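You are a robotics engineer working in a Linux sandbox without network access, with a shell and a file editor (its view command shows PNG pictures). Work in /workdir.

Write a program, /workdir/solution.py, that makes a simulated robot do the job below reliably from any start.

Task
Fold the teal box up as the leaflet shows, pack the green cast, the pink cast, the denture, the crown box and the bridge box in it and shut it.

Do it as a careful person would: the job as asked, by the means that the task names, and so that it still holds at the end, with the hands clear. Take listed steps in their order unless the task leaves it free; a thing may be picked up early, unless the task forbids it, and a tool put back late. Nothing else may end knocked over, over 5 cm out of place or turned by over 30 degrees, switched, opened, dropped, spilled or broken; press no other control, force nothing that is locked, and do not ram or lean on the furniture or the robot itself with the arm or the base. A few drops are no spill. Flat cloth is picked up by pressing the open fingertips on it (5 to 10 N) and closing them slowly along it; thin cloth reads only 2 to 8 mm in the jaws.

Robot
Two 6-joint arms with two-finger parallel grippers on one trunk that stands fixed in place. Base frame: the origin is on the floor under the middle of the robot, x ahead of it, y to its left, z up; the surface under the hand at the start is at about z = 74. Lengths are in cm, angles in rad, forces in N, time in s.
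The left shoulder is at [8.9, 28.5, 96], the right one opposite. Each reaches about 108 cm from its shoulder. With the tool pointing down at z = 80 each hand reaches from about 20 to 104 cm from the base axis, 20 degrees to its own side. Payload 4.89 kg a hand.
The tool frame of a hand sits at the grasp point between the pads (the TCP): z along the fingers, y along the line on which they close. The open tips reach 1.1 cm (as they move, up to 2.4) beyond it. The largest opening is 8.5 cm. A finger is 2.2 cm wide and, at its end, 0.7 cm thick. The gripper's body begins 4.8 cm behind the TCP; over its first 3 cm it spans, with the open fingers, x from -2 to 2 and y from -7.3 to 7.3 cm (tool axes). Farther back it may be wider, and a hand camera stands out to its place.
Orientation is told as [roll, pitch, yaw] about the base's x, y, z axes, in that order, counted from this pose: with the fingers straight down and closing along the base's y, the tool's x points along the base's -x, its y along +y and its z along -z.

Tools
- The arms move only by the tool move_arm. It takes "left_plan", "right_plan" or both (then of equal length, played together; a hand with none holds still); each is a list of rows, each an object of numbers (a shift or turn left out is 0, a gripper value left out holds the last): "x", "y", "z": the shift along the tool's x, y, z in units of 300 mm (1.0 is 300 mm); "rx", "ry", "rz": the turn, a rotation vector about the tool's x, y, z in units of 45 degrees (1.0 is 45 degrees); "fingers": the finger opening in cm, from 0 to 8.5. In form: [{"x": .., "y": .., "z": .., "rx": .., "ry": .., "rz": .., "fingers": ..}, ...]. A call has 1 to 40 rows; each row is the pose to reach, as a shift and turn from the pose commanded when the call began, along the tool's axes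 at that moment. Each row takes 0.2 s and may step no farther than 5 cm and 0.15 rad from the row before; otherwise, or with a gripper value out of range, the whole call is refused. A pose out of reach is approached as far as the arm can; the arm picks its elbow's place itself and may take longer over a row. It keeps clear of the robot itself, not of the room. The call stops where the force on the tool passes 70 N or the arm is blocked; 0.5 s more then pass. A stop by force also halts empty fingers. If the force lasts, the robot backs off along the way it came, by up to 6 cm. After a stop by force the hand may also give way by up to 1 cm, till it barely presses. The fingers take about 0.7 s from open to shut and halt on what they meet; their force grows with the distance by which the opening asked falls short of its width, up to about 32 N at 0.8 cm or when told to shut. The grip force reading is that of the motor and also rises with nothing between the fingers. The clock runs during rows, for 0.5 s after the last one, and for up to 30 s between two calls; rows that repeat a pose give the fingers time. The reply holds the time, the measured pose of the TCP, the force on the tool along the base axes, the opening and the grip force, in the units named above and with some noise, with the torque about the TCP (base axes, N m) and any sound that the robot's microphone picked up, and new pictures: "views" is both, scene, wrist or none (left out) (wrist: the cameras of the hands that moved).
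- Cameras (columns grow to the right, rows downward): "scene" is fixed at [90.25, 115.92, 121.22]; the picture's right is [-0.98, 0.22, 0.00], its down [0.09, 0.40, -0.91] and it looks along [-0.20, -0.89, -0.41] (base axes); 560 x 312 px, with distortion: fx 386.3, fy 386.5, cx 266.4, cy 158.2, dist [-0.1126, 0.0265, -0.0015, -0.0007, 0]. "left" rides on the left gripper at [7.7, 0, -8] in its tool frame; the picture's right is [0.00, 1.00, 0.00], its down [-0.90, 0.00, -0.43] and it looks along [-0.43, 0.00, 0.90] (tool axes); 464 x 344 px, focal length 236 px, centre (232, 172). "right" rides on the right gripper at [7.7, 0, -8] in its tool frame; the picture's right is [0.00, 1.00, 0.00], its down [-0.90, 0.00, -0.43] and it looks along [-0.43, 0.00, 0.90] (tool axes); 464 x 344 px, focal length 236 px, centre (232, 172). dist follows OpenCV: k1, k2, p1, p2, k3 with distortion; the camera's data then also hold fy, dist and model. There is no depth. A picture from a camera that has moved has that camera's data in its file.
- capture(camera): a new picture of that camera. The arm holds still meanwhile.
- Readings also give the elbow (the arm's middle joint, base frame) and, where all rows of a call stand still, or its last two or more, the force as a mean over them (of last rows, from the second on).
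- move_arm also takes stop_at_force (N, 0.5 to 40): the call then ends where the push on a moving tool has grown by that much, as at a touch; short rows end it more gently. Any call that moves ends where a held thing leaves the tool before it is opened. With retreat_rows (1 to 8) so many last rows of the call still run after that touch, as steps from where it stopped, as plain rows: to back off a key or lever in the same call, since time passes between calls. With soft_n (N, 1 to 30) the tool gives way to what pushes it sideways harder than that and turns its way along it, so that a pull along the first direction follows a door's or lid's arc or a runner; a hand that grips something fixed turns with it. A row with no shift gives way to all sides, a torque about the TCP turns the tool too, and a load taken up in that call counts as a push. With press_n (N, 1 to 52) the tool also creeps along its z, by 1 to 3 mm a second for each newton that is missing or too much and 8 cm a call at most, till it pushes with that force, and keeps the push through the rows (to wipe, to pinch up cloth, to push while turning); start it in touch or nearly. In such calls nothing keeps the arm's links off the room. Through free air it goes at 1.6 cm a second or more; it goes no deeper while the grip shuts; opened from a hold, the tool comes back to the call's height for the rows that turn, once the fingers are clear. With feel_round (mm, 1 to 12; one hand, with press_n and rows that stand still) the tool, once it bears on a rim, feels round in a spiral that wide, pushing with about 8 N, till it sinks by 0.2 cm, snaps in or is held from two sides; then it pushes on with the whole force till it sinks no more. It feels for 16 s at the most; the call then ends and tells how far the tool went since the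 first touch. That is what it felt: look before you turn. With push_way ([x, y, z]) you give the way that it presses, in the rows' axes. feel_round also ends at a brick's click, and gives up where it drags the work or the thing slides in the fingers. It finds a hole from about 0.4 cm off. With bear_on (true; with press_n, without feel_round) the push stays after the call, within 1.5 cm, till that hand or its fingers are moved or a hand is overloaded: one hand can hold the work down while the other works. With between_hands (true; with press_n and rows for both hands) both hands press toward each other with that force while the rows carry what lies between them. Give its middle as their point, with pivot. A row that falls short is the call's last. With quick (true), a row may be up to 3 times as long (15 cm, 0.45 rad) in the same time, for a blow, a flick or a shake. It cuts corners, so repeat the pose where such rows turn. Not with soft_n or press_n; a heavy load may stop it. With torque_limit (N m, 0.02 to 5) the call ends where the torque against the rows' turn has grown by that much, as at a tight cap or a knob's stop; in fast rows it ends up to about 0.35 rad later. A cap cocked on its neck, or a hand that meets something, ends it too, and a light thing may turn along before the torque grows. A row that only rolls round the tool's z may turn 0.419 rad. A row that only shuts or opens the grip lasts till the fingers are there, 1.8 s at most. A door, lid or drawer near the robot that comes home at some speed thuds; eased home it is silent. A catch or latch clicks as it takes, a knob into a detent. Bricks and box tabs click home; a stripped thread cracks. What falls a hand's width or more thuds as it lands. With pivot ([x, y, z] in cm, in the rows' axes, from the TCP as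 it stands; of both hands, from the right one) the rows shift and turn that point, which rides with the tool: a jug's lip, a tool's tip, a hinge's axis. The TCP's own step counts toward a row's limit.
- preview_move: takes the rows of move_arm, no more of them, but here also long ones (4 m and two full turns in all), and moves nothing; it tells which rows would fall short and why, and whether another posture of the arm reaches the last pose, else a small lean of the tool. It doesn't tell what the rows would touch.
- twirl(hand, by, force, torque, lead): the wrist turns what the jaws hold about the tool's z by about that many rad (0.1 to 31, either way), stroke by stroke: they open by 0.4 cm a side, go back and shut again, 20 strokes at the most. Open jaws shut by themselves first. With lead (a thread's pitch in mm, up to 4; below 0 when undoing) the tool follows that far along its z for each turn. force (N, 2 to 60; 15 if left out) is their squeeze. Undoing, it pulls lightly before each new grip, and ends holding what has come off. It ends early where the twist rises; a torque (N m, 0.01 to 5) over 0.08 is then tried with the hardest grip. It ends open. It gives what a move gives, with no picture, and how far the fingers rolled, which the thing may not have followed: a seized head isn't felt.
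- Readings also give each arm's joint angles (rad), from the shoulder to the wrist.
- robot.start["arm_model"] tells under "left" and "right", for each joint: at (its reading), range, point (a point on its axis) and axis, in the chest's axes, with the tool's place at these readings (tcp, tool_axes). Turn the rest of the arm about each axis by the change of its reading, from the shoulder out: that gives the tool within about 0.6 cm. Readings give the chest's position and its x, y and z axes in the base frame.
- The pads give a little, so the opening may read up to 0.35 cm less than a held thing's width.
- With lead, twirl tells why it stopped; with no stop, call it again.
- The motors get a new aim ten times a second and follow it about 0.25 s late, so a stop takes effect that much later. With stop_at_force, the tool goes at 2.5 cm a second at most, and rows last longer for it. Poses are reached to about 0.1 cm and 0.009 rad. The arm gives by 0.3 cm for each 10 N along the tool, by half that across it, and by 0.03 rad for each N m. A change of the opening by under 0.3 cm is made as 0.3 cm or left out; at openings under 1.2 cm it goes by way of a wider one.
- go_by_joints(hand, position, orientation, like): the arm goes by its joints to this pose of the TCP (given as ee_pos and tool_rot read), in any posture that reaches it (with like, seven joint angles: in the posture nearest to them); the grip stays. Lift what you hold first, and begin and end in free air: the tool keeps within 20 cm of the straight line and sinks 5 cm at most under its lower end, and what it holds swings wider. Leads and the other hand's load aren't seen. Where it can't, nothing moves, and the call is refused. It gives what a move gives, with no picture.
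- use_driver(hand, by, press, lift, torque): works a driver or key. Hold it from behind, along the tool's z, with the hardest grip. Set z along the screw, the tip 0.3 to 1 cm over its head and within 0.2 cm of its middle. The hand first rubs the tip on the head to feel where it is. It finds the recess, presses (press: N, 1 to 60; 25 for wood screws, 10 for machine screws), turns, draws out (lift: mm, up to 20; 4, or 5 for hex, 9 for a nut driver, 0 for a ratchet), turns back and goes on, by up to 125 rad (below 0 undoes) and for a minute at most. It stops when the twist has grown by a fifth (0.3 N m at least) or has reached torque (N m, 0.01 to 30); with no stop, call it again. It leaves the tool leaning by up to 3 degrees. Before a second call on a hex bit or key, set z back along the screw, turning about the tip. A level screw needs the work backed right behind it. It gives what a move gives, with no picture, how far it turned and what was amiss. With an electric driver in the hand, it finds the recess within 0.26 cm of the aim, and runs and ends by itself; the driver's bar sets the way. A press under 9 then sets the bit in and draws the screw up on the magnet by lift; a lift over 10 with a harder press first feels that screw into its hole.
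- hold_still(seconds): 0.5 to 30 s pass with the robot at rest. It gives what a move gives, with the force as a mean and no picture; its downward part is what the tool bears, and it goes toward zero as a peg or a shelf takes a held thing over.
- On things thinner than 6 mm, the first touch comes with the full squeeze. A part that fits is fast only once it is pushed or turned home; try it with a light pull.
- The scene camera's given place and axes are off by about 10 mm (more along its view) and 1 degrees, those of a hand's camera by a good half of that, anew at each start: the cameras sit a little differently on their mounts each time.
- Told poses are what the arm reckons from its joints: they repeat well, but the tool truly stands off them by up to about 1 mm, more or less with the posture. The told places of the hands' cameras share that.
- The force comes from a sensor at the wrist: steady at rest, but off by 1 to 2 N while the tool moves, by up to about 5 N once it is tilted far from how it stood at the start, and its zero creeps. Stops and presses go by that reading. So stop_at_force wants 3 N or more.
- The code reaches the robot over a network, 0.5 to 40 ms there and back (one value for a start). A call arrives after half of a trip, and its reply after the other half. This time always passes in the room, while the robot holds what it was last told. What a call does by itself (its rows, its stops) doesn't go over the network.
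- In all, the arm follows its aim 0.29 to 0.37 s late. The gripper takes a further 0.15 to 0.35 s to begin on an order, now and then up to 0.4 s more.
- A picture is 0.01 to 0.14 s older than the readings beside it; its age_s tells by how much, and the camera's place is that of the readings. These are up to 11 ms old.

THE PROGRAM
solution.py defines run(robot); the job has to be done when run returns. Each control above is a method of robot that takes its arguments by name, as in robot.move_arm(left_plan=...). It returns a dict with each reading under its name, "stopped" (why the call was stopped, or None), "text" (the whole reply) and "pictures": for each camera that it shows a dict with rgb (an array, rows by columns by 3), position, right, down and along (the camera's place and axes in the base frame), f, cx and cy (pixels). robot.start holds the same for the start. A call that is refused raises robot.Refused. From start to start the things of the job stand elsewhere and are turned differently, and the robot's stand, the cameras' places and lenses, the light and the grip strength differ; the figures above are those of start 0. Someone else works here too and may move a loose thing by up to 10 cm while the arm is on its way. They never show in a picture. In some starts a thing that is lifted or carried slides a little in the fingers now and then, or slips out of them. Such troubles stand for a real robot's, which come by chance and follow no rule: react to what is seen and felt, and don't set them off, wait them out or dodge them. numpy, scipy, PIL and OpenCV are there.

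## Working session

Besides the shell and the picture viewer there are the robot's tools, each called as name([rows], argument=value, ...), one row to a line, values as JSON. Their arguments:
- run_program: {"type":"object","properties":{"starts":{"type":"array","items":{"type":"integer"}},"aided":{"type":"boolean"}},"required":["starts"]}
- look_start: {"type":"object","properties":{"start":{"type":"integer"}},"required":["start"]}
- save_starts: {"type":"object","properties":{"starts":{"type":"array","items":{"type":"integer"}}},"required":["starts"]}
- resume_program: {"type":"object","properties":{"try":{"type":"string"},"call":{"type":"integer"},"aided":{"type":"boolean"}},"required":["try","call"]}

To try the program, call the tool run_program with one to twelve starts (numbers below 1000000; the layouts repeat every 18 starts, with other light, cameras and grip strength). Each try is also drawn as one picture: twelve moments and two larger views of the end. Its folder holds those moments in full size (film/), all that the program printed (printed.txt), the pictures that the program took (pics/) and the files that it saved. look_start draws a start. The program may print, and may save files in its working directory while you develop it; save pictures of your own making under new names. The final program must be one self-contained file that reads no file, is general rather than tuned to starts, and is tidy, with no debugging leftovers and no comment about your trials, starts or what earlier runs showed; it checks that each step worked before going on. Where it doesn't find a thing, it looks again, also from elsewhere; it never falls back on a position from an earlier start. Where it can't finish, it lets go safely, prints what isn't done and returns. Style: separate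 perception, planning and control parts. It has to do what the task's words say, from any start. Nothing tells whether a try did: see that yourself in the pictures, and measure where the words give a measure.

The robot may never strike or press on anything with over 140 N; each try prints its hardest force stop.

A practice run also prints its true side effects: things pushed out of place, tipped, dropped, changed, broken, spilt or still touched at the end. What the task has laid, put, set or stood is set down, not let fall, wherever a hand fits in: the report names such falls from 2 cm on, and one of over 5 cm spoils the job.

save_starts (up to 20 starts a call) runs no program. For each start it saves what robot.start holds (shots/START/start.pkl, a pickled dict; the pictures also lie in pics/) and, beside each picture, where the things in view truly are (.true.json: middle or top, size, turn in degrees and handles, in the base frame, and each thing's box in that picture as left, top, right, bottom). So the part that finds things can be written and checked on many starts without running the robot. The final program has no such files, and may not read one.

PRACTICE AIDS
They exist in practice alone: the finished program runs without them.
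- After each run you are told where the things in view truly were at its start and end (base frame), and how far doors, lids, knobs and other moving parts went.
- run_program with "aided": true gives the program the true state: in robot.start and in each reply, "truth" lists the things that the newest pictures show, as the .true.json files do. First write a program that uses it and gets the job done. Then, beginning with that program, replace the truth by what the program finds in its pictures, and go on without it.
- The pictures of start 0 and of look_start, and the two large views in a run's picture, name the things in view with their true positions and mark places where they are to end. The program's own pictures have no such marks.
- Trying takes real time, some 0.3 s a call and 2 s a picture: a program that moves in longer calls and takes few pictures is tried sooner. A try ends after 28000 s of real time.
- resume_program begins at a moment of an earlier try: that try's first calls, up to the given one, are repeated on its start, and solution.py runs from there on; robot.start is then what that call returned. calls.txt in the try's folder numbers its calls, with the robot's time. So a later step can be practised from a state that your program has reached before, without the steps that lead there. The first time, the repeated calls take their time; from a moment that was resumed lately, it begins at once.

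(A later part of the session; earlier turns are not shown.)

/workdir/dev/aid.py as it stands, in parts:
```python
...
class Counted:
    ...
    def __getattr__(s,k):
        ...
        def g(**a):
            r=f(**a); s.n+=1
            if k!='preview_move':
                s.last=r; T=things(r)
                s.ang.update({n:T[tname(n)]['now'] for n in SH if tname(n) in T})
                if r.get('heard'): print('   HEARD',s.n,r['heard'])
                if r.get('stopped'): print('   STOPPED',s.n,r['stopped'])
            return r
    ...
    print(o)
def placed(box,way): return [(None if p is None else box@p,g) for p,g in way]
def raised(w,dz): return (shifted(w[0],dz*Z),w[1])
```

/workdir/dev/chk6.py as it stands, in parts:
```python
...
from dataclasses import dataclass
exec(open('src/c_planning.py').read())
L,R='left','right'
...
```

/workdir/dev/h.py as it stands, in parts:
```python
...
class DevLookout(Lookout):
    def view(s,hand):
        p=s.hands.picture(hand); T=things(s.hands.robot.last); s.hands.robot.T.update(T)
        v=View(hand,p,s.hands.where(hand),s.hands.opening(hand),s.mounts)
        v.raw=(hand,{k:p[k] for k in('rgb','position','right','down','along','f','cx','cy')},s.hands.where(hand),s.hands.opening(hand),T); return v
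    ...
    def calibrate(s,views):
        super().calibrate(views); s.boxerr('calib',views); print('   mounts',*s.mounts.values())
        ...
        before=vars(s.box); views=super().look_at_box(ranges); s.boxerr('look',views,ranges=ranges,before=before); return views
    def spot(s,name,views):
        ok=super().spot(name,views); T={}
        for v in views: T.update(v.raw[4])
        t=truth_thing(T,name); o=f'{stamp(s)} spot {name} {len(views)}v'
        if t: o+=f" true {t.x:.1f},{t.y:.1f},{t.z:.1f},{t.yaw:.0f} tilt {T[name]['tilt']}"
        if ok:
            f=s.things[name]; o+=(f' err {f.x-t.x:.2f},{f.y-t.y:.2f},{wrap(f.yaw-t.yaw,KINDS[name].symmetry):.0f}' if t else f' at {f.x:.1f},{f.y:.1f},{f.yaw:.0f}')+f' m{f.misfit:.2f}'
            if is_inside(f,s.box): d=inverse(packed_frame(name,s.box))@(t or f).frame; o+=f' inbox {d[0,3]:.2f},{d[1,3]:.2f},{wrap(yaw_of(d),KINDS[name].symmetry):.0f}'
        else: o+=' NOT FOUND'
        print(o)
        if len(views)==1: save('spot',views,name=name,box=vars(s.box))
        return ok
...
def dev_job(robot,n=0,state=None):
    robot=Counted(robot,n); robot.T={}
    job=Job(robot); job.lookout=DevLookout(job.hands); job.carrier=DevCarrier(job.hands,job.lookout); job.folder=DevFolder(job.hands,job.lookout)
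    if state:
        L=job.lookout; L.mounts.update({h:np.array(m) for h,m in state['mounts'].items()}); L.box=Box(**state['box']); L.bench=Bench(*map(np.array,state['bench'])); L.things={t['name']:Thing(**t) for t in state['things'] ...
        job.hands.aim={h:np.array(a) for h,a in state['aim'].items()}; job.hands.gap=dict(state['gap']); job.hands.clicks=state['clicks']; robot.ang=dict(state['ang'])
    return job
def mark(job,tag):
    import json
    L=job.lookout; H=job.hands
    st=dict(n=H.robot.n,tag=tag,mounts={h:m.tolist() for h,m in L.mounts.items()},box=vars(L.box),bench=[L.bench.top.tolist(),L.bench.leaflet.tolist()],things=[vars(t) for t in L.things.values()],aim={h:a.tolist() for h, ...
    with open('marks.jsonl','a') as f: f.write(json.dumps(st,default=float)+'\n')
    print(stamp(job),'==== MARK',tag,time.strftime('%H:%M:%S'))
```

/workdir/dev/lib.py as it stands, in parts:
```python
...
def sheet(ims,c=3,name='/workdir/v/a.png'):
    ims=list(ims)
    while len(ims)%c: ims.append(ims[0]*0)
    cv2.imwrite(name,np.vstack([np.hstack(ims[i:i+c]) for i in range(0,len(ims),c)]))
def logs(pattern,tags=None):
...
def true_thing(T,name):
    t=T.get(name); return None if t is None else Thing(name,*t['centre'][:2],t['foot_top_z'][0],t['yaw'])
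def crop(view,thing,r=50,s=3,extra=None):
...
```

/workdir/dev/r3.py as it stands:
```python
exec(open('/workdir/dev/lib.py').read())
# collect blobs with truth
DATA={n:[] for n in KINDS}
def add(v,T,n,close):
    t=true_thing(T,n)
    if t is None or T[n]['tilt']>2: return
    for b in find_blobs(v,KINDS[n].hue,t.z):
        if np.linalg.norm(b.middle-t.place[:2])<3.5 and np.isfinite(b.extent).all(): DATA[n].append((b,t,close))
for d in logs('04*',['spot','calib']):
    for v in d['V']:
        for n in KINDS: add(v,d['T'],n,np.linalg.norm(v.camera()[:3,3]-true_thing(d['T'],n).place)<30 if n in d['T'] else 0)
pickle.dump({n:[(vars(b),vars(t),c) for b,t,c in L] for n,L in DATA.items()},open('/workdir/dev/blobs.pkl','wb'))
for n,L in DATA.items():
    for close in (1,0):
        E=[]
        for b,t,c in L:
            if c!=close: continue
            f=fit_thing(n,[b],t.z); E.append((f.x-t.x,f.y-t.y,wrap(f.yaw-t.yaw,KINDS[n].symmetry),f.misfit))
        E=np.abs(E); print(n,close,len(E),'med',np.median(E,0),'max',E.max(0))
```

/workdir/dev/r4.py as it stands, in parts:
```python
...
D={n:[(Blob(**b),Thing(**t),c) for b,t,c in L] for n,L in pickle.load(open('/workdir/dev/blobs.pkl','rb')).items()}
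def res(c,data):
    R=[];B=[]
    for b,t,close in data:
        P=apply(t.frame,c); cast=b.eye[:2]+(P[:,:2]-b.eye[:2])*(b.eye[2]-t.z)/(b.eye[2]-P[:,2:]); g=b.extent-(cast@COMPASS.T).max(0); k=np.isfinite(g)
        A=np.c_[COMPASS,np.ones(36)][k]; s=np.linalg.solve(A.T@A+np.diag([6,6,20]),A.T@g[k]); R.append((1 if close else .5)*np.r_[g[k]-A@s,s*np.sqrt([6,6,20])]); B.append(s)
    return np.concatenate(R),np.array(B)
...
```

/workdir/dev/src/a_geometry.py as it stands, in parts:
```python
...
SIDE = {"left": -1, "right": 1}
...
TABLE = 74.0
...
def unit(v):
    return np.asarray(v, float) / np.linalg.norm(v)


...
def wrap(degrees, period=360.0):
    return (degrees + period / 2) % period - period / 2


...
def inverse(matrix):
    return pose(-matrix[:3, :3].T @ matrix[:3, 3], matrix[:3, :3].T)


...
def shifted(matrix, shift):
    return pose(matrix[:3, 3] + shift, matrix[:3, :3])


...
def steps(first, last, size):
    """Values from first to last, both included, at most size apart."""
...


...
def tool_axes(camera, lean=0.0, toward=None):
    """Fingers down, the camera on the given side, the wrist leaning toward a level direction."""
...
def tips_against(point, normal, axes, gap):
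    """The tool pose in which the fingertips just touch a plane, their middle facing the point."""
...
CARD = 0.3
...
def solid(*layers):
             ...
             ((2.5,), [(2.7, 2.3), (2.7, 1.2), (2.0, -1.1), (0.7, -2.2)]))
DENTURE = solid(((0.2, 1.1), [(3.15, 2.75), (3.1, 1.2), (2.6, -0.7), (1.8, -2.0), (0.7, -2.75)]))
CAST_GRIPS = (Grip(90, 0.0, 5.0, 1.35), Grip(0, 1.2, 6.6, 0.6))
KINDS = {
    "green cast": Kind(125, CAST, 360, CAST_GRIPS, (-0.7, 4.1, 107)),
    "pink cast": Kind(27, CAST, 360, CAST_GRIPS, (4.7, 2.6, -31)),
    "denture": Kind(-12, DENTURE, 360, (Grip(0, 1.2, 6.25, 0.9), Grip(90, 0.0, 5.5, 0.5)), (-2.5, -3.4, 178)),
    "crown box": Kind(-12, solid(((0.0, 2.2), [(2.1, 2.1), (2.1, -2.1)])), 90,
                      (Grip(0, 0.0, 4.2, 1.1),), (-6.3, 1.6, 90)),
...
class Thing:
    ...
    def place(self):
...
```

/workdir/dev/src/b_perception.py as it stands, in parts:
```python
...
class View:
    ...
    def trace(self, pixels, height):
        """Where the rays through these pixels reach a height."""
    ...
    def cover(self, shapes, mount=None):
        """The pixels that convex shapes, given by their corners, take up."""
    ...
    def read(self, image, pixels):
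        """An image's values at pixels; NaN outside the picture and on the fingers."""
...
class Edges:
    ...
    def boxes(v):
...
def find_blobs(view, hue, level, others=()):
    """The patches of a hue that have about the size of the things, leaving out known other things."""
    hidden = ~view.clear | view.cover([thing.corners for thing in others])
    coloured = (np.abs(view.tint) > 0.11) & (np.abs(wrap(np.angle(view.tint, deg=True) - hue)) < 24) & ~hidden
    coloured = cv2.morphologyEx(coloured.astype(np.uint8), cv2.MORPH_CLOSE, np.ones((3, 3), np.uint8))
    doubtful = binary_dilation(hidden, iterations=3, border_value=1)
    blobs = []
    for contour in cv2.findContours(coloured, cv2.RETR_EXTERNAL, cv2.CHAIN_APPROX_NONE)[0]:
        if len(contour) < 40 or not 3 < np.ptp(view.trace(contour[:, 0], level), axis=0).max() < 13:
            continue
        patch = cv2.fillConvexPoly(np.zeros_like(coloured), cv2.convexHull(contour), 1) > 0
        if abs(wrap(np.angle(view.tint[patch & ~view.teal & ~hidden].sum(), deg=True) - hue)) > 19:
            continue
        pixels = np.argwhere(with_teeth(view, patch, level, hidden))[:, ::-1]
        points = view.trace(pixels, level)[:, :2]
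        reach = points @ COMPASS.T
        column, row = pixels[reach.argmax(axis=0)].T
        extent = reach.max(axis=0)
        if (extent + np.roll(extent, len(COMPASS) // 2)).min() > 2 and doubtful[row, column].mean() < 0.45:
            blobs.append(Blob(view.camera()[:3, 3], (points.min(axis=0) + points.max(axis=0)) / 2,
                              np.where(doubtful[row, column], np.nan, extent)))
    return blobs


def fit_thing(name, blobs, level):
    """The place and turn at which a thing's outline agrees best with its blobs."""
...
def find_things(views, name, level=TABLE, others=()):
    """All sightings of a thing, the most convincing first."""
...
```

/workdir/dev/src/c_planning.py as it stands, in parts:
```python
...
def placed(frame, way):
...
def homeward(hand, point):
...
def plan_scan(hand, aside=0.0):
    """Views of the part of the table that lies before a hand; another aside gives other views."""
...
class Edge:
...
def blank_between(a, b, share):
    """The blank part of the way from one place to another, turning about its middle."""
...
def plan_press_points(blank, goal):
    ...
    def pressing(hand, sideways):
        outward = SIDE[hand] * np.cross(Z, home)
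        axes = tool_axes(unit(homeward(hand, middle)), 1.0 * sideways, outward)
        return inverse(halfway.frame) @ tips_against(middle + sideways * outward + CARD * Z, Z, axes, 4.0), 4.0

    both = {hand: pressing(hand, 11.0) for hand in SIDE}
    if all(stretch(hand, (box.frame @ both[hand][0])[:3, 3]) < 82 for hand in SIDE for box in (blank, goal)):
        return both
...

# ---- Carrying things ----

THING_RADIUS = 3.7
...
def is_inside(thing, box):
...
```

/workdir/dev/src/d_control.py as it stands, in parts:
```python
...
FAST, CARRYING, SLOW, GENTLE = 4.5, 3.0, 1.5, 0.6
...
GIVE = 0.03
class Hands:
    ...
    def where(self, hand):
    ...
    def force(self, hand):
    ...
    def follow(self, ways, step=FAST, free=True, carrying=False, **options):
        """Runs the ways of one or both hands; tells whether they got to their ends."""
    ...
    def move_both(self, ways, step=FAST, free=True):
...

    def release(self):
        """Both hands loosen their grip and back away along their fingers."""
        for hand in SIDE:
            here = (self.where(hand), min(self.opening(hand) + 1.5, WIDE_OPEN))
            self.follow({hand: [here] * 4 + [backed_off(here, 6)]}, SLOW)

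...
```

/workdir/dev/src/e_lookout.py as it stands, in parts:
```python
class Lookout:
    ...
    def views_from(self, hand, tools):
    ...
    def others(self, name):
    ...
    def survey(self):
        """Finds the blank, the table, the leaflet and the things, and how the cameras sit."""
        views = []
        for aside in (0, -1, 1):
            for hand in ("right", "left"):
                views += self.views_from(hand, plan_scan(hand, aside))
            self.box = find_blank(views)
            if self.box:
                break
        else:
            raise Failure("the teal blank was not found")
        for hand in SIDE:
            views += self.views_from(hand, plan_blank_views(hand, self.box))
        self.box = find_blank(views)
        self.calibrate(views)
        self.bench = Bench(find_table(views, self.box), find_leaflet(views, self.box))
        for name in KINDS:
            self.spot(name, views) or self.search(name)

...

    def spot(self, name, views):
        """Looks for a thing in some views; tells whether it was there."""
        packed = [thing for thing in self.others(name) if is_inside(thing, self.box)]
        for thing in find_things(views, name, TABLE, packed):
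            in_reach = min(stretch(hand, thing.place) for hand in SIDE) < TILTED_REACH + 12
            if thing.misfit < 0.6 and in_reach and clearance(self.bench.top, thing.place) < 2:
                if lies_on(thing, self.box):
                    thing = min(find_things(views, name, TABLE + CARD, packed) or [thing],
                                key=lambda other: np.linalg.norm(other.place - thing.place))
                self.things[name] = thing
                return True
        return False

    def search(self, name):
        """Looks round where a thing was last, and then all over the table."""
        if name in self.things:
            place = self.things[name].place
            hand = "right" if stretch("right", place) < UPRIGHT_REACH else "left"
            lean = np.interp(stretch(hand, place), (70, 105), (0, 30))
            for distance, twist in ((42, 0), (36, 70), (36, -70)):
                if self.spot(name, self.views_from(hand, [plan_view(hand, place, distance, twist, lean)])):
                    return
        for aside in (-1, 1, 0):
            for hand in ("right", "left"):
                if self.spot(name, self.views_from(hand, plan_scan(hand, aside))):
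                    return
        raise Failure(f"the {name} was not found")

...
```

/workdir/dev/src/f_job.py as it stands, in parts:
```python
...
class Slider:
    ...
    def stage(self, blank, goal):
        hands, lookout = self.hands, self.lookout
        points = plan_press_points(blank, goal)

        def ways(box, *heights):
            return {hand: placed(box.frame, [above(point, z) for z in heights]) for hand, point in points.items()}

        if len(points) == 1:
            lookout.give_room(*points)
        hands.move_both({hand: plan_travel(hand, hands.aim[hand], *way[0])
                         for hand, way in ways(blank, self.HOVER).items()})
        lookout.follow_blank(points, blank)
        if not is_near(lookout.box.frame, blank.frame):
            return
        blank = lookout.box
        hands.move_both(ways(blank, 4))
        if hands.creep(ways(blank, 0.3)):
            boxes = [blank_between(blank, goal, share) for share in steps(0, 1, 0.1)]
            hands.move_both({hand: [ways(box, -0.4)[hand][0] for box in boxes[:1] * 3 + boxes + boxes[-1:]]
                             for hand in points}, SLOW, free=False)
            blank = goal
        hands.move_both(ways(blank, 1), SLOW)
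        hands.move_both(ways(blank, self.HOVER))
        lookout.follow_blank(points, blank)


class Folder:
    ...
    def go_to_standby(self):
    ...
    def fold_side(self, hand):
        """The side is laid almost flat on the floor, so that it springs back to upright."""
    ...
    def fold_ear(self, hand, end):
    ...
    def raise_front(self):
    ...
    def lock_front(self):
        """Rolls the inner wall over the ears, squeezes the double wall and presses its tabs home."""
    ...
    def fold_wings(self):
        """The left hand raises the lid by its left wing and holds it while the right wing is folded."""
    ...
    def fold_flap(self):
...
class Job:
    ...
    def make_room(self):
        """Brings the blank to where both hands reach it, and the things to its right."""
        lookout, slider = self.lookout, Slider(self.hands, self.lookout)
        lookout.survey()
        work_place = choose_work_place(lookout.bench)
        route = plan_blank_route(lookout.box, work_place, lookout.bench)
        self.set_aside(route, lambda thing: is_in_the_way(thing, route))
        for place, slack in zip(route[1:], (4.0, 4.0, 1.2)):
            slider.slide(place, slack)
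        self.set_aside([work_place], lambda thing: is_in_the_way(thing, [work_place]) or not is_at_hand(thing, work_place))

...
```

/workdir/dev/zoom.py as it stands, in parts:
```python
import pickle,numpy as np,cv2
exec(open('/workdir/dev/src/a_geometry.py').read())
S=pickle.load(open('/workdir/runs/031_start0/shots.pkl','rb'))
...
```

```bash
cd /workdir; cat > dev/r5.py <<'E'
exec(open('/workdir/dev/lib.py').read())
ims=[]
wt=with_teeth; K=[]
def with_teeth(*a): r=wt(*a); K.append(r); return r
for d in logs('040_*',['spot','calib']):
  for v in d['V']:
    if 'denture' not in d['T']: continue
    t=true_thing(d['T'],'denture'); K.clear()
    B=[b for b in find_blobs(v,-12,74) if np.linalg.norm(b.middle-t.place[:2])<3.5]
    F=[fit_thing('denture',[b],74) for b in B]
    print([round(f.misfit,2) for f in F],end=' ')
    if F and max(f.misfit for f in F)>.35:
        for k in K:
            if (k&v.cover([t.corners])).any(): ims.append(crop(v,t,50,2,k))
sheet(ims[:8]+ims[-10:],6)
E
python3 dev/r5.py
```

```text
[np.float64(0.15)] [np.float64(0.13)] [] [np.float64(0.13)] [] [] [np.float64(0.1)] [] [np.float64(0.28)] [] [] [] [np.float64(0.22), np.float64(0.58)] [np.float64(0.23), np.float64(0.54)] [np.float64(0.23), np.float64(0.51)] [] [] [np.float64(0.1)] [np.float64(0.22), np.float64(0.58)] [np.float64(0.11)] [np.float64(0.21), np.float64(0.59)] [np.float64(0.22), np.float64(0.53)] [np.float64(0.24), np.float64(0.52)] [] [] [np.float64(0.1)] [np.float64(0.21), np.float64(0.59)] [np.float64(0.11)] [np.float64(0.22), np.float64(0.6)] [np.float64(0.21), np.float64(0.54)] [np.float64(0.22), np.float64(0.67)] [np.float64(0.22), np.float64(0.52)] [np.float64(0.22), np.float64(0.67)] [np.float64(0.21), np.float64(0.54)] [np.float64(0.24), np.float64(0.51)] [] [np.float64(0.07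)] [np.float64(0.2), np.float64(0.53)] [np.float64(0.13)] [np.float64(0.08)] [] [] [] [np.float64(0.18)] [np.float64(0.16)] [np.float64(0.11)] [] [np.float64(0.14)] [] [] [] [] [] [] [] [] [np.float64(0.14)] [] [np.float64(0.12)] [np.float64(0.08)] [np.float64(0.6)] [np.float64(0.27), np.float64(0.45)] [] [] [] [np.float64(0.7), np.float64(0.36)] [np.float64(0.18)] [np.float64(0.06)] [] [np.float64(0.17)] [] [] [] [] [] [] [] [] [] [] [np.float64(0.11)] [np.float64(0.08)] [] [np.float64(0.11)] [] [np.float64(0.67), np.float64(0.23)] [np.float64(0.22)] [np.float64(0.11)] [] [np.float64(0.14)] [] [] [np.float64(0.19)] [] [] [] [] [] [np.float64(0.1)] [np.float64(0.44), np.float64(0.43)] [np.float64(0.11)] [np.float64(0.1)] 
```

View /workdir/v/a.png

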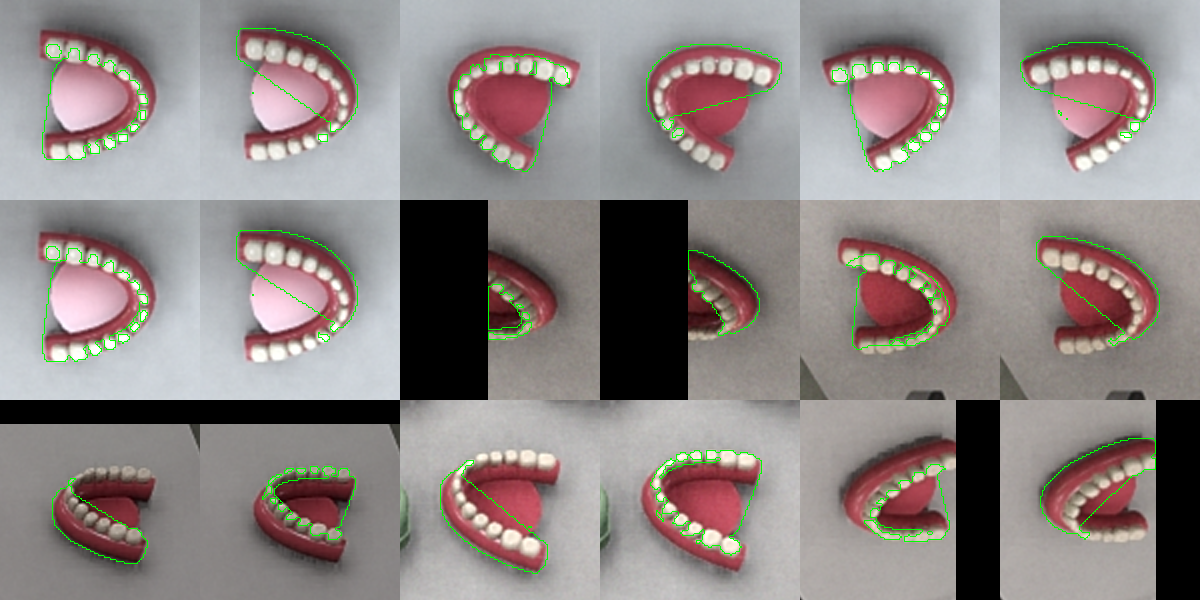

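```bash
cd /workdir; python3 - <<'E'
p='dev/src/b_perception.py'; s=open(p).read()
s=s.replace('''    doubtful = binary_dilation(hidden, iterations=3, border_value=1)
    blobs = []
    for contour in cv2.findContours(coloured, cv2.RETR_EXTERNAL, cv2.CHAIN_APPROX_NONE)[0]:
        if len(contour) < 40 or not 3 < np.ptp(view.trace(contour[:, 0], level), axis=0).max() < 13:
            continue
        patch = cv2.fillConvexPoly(np.zeros_like(coloured), cv2.convexHull(contour), 1) > 0
''','''    doubtful = binary_dilation(hidden, iterations=3, border_value=1)

    def outlines(mask):
        contours = cv2.findContours(mask, cv2.RETR_EXTERNAL, cv2.CHAIN_APPROX_NONE)[0]
        return [cv2.convexHull(contour) for contour in contours
                if len(contour) > 30 and 2.5 < np.ptp(view.trace(contour[:, 0], level), axis=0).max() < 13]

    joined, blobs = np.zeros_like(coloured), []
    for outline in outlines(coloured):
        cv2.fillConvexPoly(joined, outline, 1)
    for outline in outlines(joined):
        patch = cv2.fillConvexPoly(np.zeros_like(coloured), outline, 1) > 0
''')
open(p,'w').write(s)
E
python3 dev/r3.py; python3 dev/r4.py
```

```text
green cast 1 7 med [0.22 0.13 1.   0.09] max [0.39 0.21 1.5  0.09]
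green cast 0 20 med [0.18 0.16 2.   0.16] max [  0.49   0.36 110.5    0.24]
pink cast 1 6 med [0.18 0.13 1.   0.09] max [0.25 0.26 1.5  0.11]
pink cast 0 23 med [0.13 0.16 2.5  0.17] max [  0.47   1.1  117.5    0.25]
denture 1 28 med [0.07 0.08 0.   0.08] max [0.43 0.16 1.5  0.12]
denture 0 17 med [0.1  0.08 0.5  0.14] max [0.29 0.28 3.   0.22]
crown box 1 12 med [0.07 0.08 1.25 0.09] max [0.23 0.18 3.   0.1 ]
crown box 0 23 med [0.1  0.06 1.5  0.14] max [0.34 0.3  5.5  0.2 ]
bridge box 1 14 med [0.1  0.07 0.5  0.09] max [0.28 0.18 2.   0.14]
bridge box 0 15 med [0.07 0.09 1.   0.14] max [0.46 0.25 6.   0.17]
green cast 27 0.1138304433020129 [ 0.09  0.05 -0.11] [0.16 0.14 0.07]
pink cast 29 0.11871774074846447 [ 0.07  0.11 -0.11] [0.14 0.16 0.08]
denture 45 0.09654711780504965 [ 0.01 -0.   -0.07] [0.11 0.08 0.04]
crown box 35 0.08779118517987487 [ 0.03  0.   -0.06] [0.11 0.09 0.03]
bridge box 29 0.09970279061827735 [-0.02  0.05 -0.11] [0.12 0.07 0.03]
[ 0.32  0.76  1.8   3.05  2.8   3.28  2.16  2.65 -0.5   1.83 -1.84  0.65 -2.67  2.64  2.1   2.62  0.92  2.15 -0.51  1.62 -1.4  -0.45 -2.2 ] 0.06875969117478813
False [-0.12 -0.02 -1.    0.18]
```

```bash
cd /workdir; cat >> dev/r4.py <<'E'
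def cast(v): return solid(((0.,v[0]),[tuple(p) for p in v[3:11].reshape(-1,2)]),((v[1],),[tuple(p) for p in v[11:].reshape(-1,2)]))
v0=np.r_[1.,2.4,0,np.ravel([(2.5,2.9),(3.3,1.7),(2.3,-1.5),(0.1,-2.9)]),np.ravel([(2.9,2.4),(2.9,1.3),(2.1,-1.2),(.8,-2.4)])]
s=least_squares(lambda v:np.r_[res(cast(v),D['green cast']+D['pink cast'])[0],.3*(v-v0)],v0,loss='soft_l1',f_scale=.1); print(s.x,s.fun.std())
for n in ('green cast','pink cast'):
  KINDS[n]=replace(KINDS[n],corners=cast(s.x))
  for c0 in (0,1):
    E=np.abs([(f.x-t.x,f.y-t.y,wrap(f.yaw-t.yaw),f.misfit) for b,t,c in D[n] if c==c0 for f in [fit_thing(n,[b],t.z)]]); print(n,c0,np.median(E,0),E.max(0))
E
python3 dev/r4.py | tail -5
```

```text
[ 1.65  2.32 -0.    2.29  2.78  3.08  1.52  1.97 -1.86  0.64 -2.62  2.8   2.3   2.94  1.19  2.09 -1.13  0.68 -2.32] 0.1084920653073968
green cast 0 [0.2  0.15 1.5  0.14] [  0.59   0.49 119.5    0.2 ]
green cast 1 [0.23 0.16 1.   0.08] [0.34 0.26 3.   0.12]
pink cast 0 [0.1  0.2  3.5  0.14] [  0.56   1.04 114.5    0.25]
pink cast 1 [0.14 0.15 0.5  0.08] [0.33 0.29 2.   0.1 ]
```

```bash
cd /workdir; python3 - <<'E'
def sub(p,a,b):
    p='dev/src/'+p; s=open(p).read(); assert s.count(a)==1,(p,a,s.count(a)); open(p,'w').write(s.replace(a,b))
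sub('a_geometry.py','''DENTURE = solid(((0.2, 1.1), [(3.15, 2.75), (3.1, 1.2), (2.6, -0.7), (1.8, -2.0), (0.7, -2.75)]))''',
'''DENTURE = solid(((0.3, 0.8), [(3.1, 2.8), (3.25, 2.15), (2.7, -0.5), (1.85, -1.9), (0.65, -2.7)]),
                ((1.8,), [(2.7, 2.1), (2.65, 0.9), (2.2, -0.5), (1.6, -1.45), (0.45, -2.25)]))''')
sub('c_planning.py','''        axes = tool_axes(unit(homeward(hand, middle)), 1.0 * sideways, outward)
        return inverse(halfway.frame) @ tips_against(middle + sideways * outward + CARD * Z, Z, axes, 4.0), 4.0

    both = {hand: pressing(hand, 11.0) for hand in SIDE}
''','''        axes = tool_axes(outward, 11) if sideways else tool_axes(homeward(hand, middle))
        return inverse(halfway.frame) @ tips_against(middle + sideways * outward + CARD * Z, Z, axes, 0.0), 0.0

    both = {hand: pressing(hand, 11.0) for hand in SIDE}
''')
sub('c_planning.py','''# ---- Carrying things ----
''','''def plan_drag(blank, goal, points):
    """The blank's places under the pressing fingertips, which go a little farther as they slip."""
    travel = max(np.linalg.norm(((goal.frame - blank.frame) @ tool)[:3, 3]) for tool, _ in points.values())
    return [blank_between(blank, goal, share) for share in np.linspace(0, 1 + 0.9 / max(travel, 1), 12)]


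# ---- Carrying things ----
''')
sub('d_control.py','''    def release(self):''','''    def drag(self, ways, newtons):
        """Runs ways while the fingertips press down with a set force."""
        down = self.aim[next(iter(ways))][:3, :3].T @ -Z
        self.follow(ways, SLOW, free=False, press_n=newtons, push_way=[float(v) for v in down])
        self.aim.update({hand: shifted(self.where(hand), -GIVE * newtons * Z) for hand in ways})

    def release(self):''')
sub('f_job.py','''            boxes = [blank_between(blank, goal, share) for share in steps(0, 1, 0.1)]
            hands.move_both({hand: [ways(box, -0.4)[hand][0] for box in boxes[:1] * 3 + boxes + boxes[-1:]]
                             for hand in points}, SLOW, free=False)
            blank = goal
''','''            boxes = plan_drag(blank, goal, points)
            hands.drag({hand: [ways(box, -0.2)[hand][0] for box in boxes[:1] * 5 + boxes + boxes[-1:]]
                        for hand in points}, 14)
            blank = boxes[-1]
''')
sub('f_job.py','(4.0, 4.0, 1.2)','(4.0, 4.0, 1.5)')
sub('e_lookout.py','''    def spot(self, name, views):
        """Looks for a thing in some views; tells whether it was there."""
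        packed = [thing for thing in self.others(name) if is_inside(thing, self.box)]
        for thing in find_things(views, name, TABLE, packed):''','''    def spot(self, name, views, afresh=False):
        """Looks for a thing, unless afresh only where no other one is known; tells whether it was there."""
        known = [thing for thing in self.others(name) if is_inside(thing, self.box) or not afresh]
        for thing in find_things(views, name, TABLE, known):''')
sub('e_lookout.py','TABLE + CARD, packed)','TABLE + CARD, known)')
sub('e_lookout.py','self.spot(name, views) or self.search(name)','self.spot(name, views, afresh=True) or self.search(name)')
sub('e_lookout.py','self.views_from(hand, plan_scan(hand, aside))):\n                    return','self.views_from(hand, plan_scan(hand, aside)), afresh=True):\n                    return')
s=open('dev/h.py').read().replace('def spot(s,name,views):\n        ok=super().spot(name,views)','def spot(s,name,views,afresh=False):\n        ok=super().spot(name,views,afresh)'); open('dev/h.py','w').write(s)
s=open('dev/aid.py').read().replace("if r.get('stopped'): print('   STOPPED',s.n,r['stopped'])","if r.get('stopped') and 'as much as was asked' not in r['stopped']: print('   STOPPED',s.n,r['stopped'][:110])").replace("def placed(box,way): return [(None if p is None else box@p,g) for p,g in way]\n",""); open('dev/aid.py','w').write(s)
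E
cat > dev/u3.py <<'E'
def run(robot):
    job=dev_job(robot); F=job.folder; CFG['verbose']=False
    try:
        job.make_room(); mark(job,'room')
        F.go_to_standby(); job.lookout.calibrate([job.lookout.view(h) for h in SIDE]); mark(job,'ready')
        for h in('right','left'): F.fold_side(h)
        mark(job,'sides')
        for h in('right','left'): F.fold_ear(h,'front')
        mark(job,'ears')
        F.raise_front(); mark(job,'raised')
        F.lock_front(); mark(job,'front')
        for h in('right','left'): F.fold_ear(h,'back')
        mark(job,'backears')
        F.fold_wings(); mark(job,'wings')
        F.fold_flap(); mark(job,'flap')
    except Exception: traceback.print_exc(file=__import__('sys').stdout)
    print('.\n'*700)
E
python3 dev/build.py aid.py h.py u3.py
```

```text
2158 lines
```

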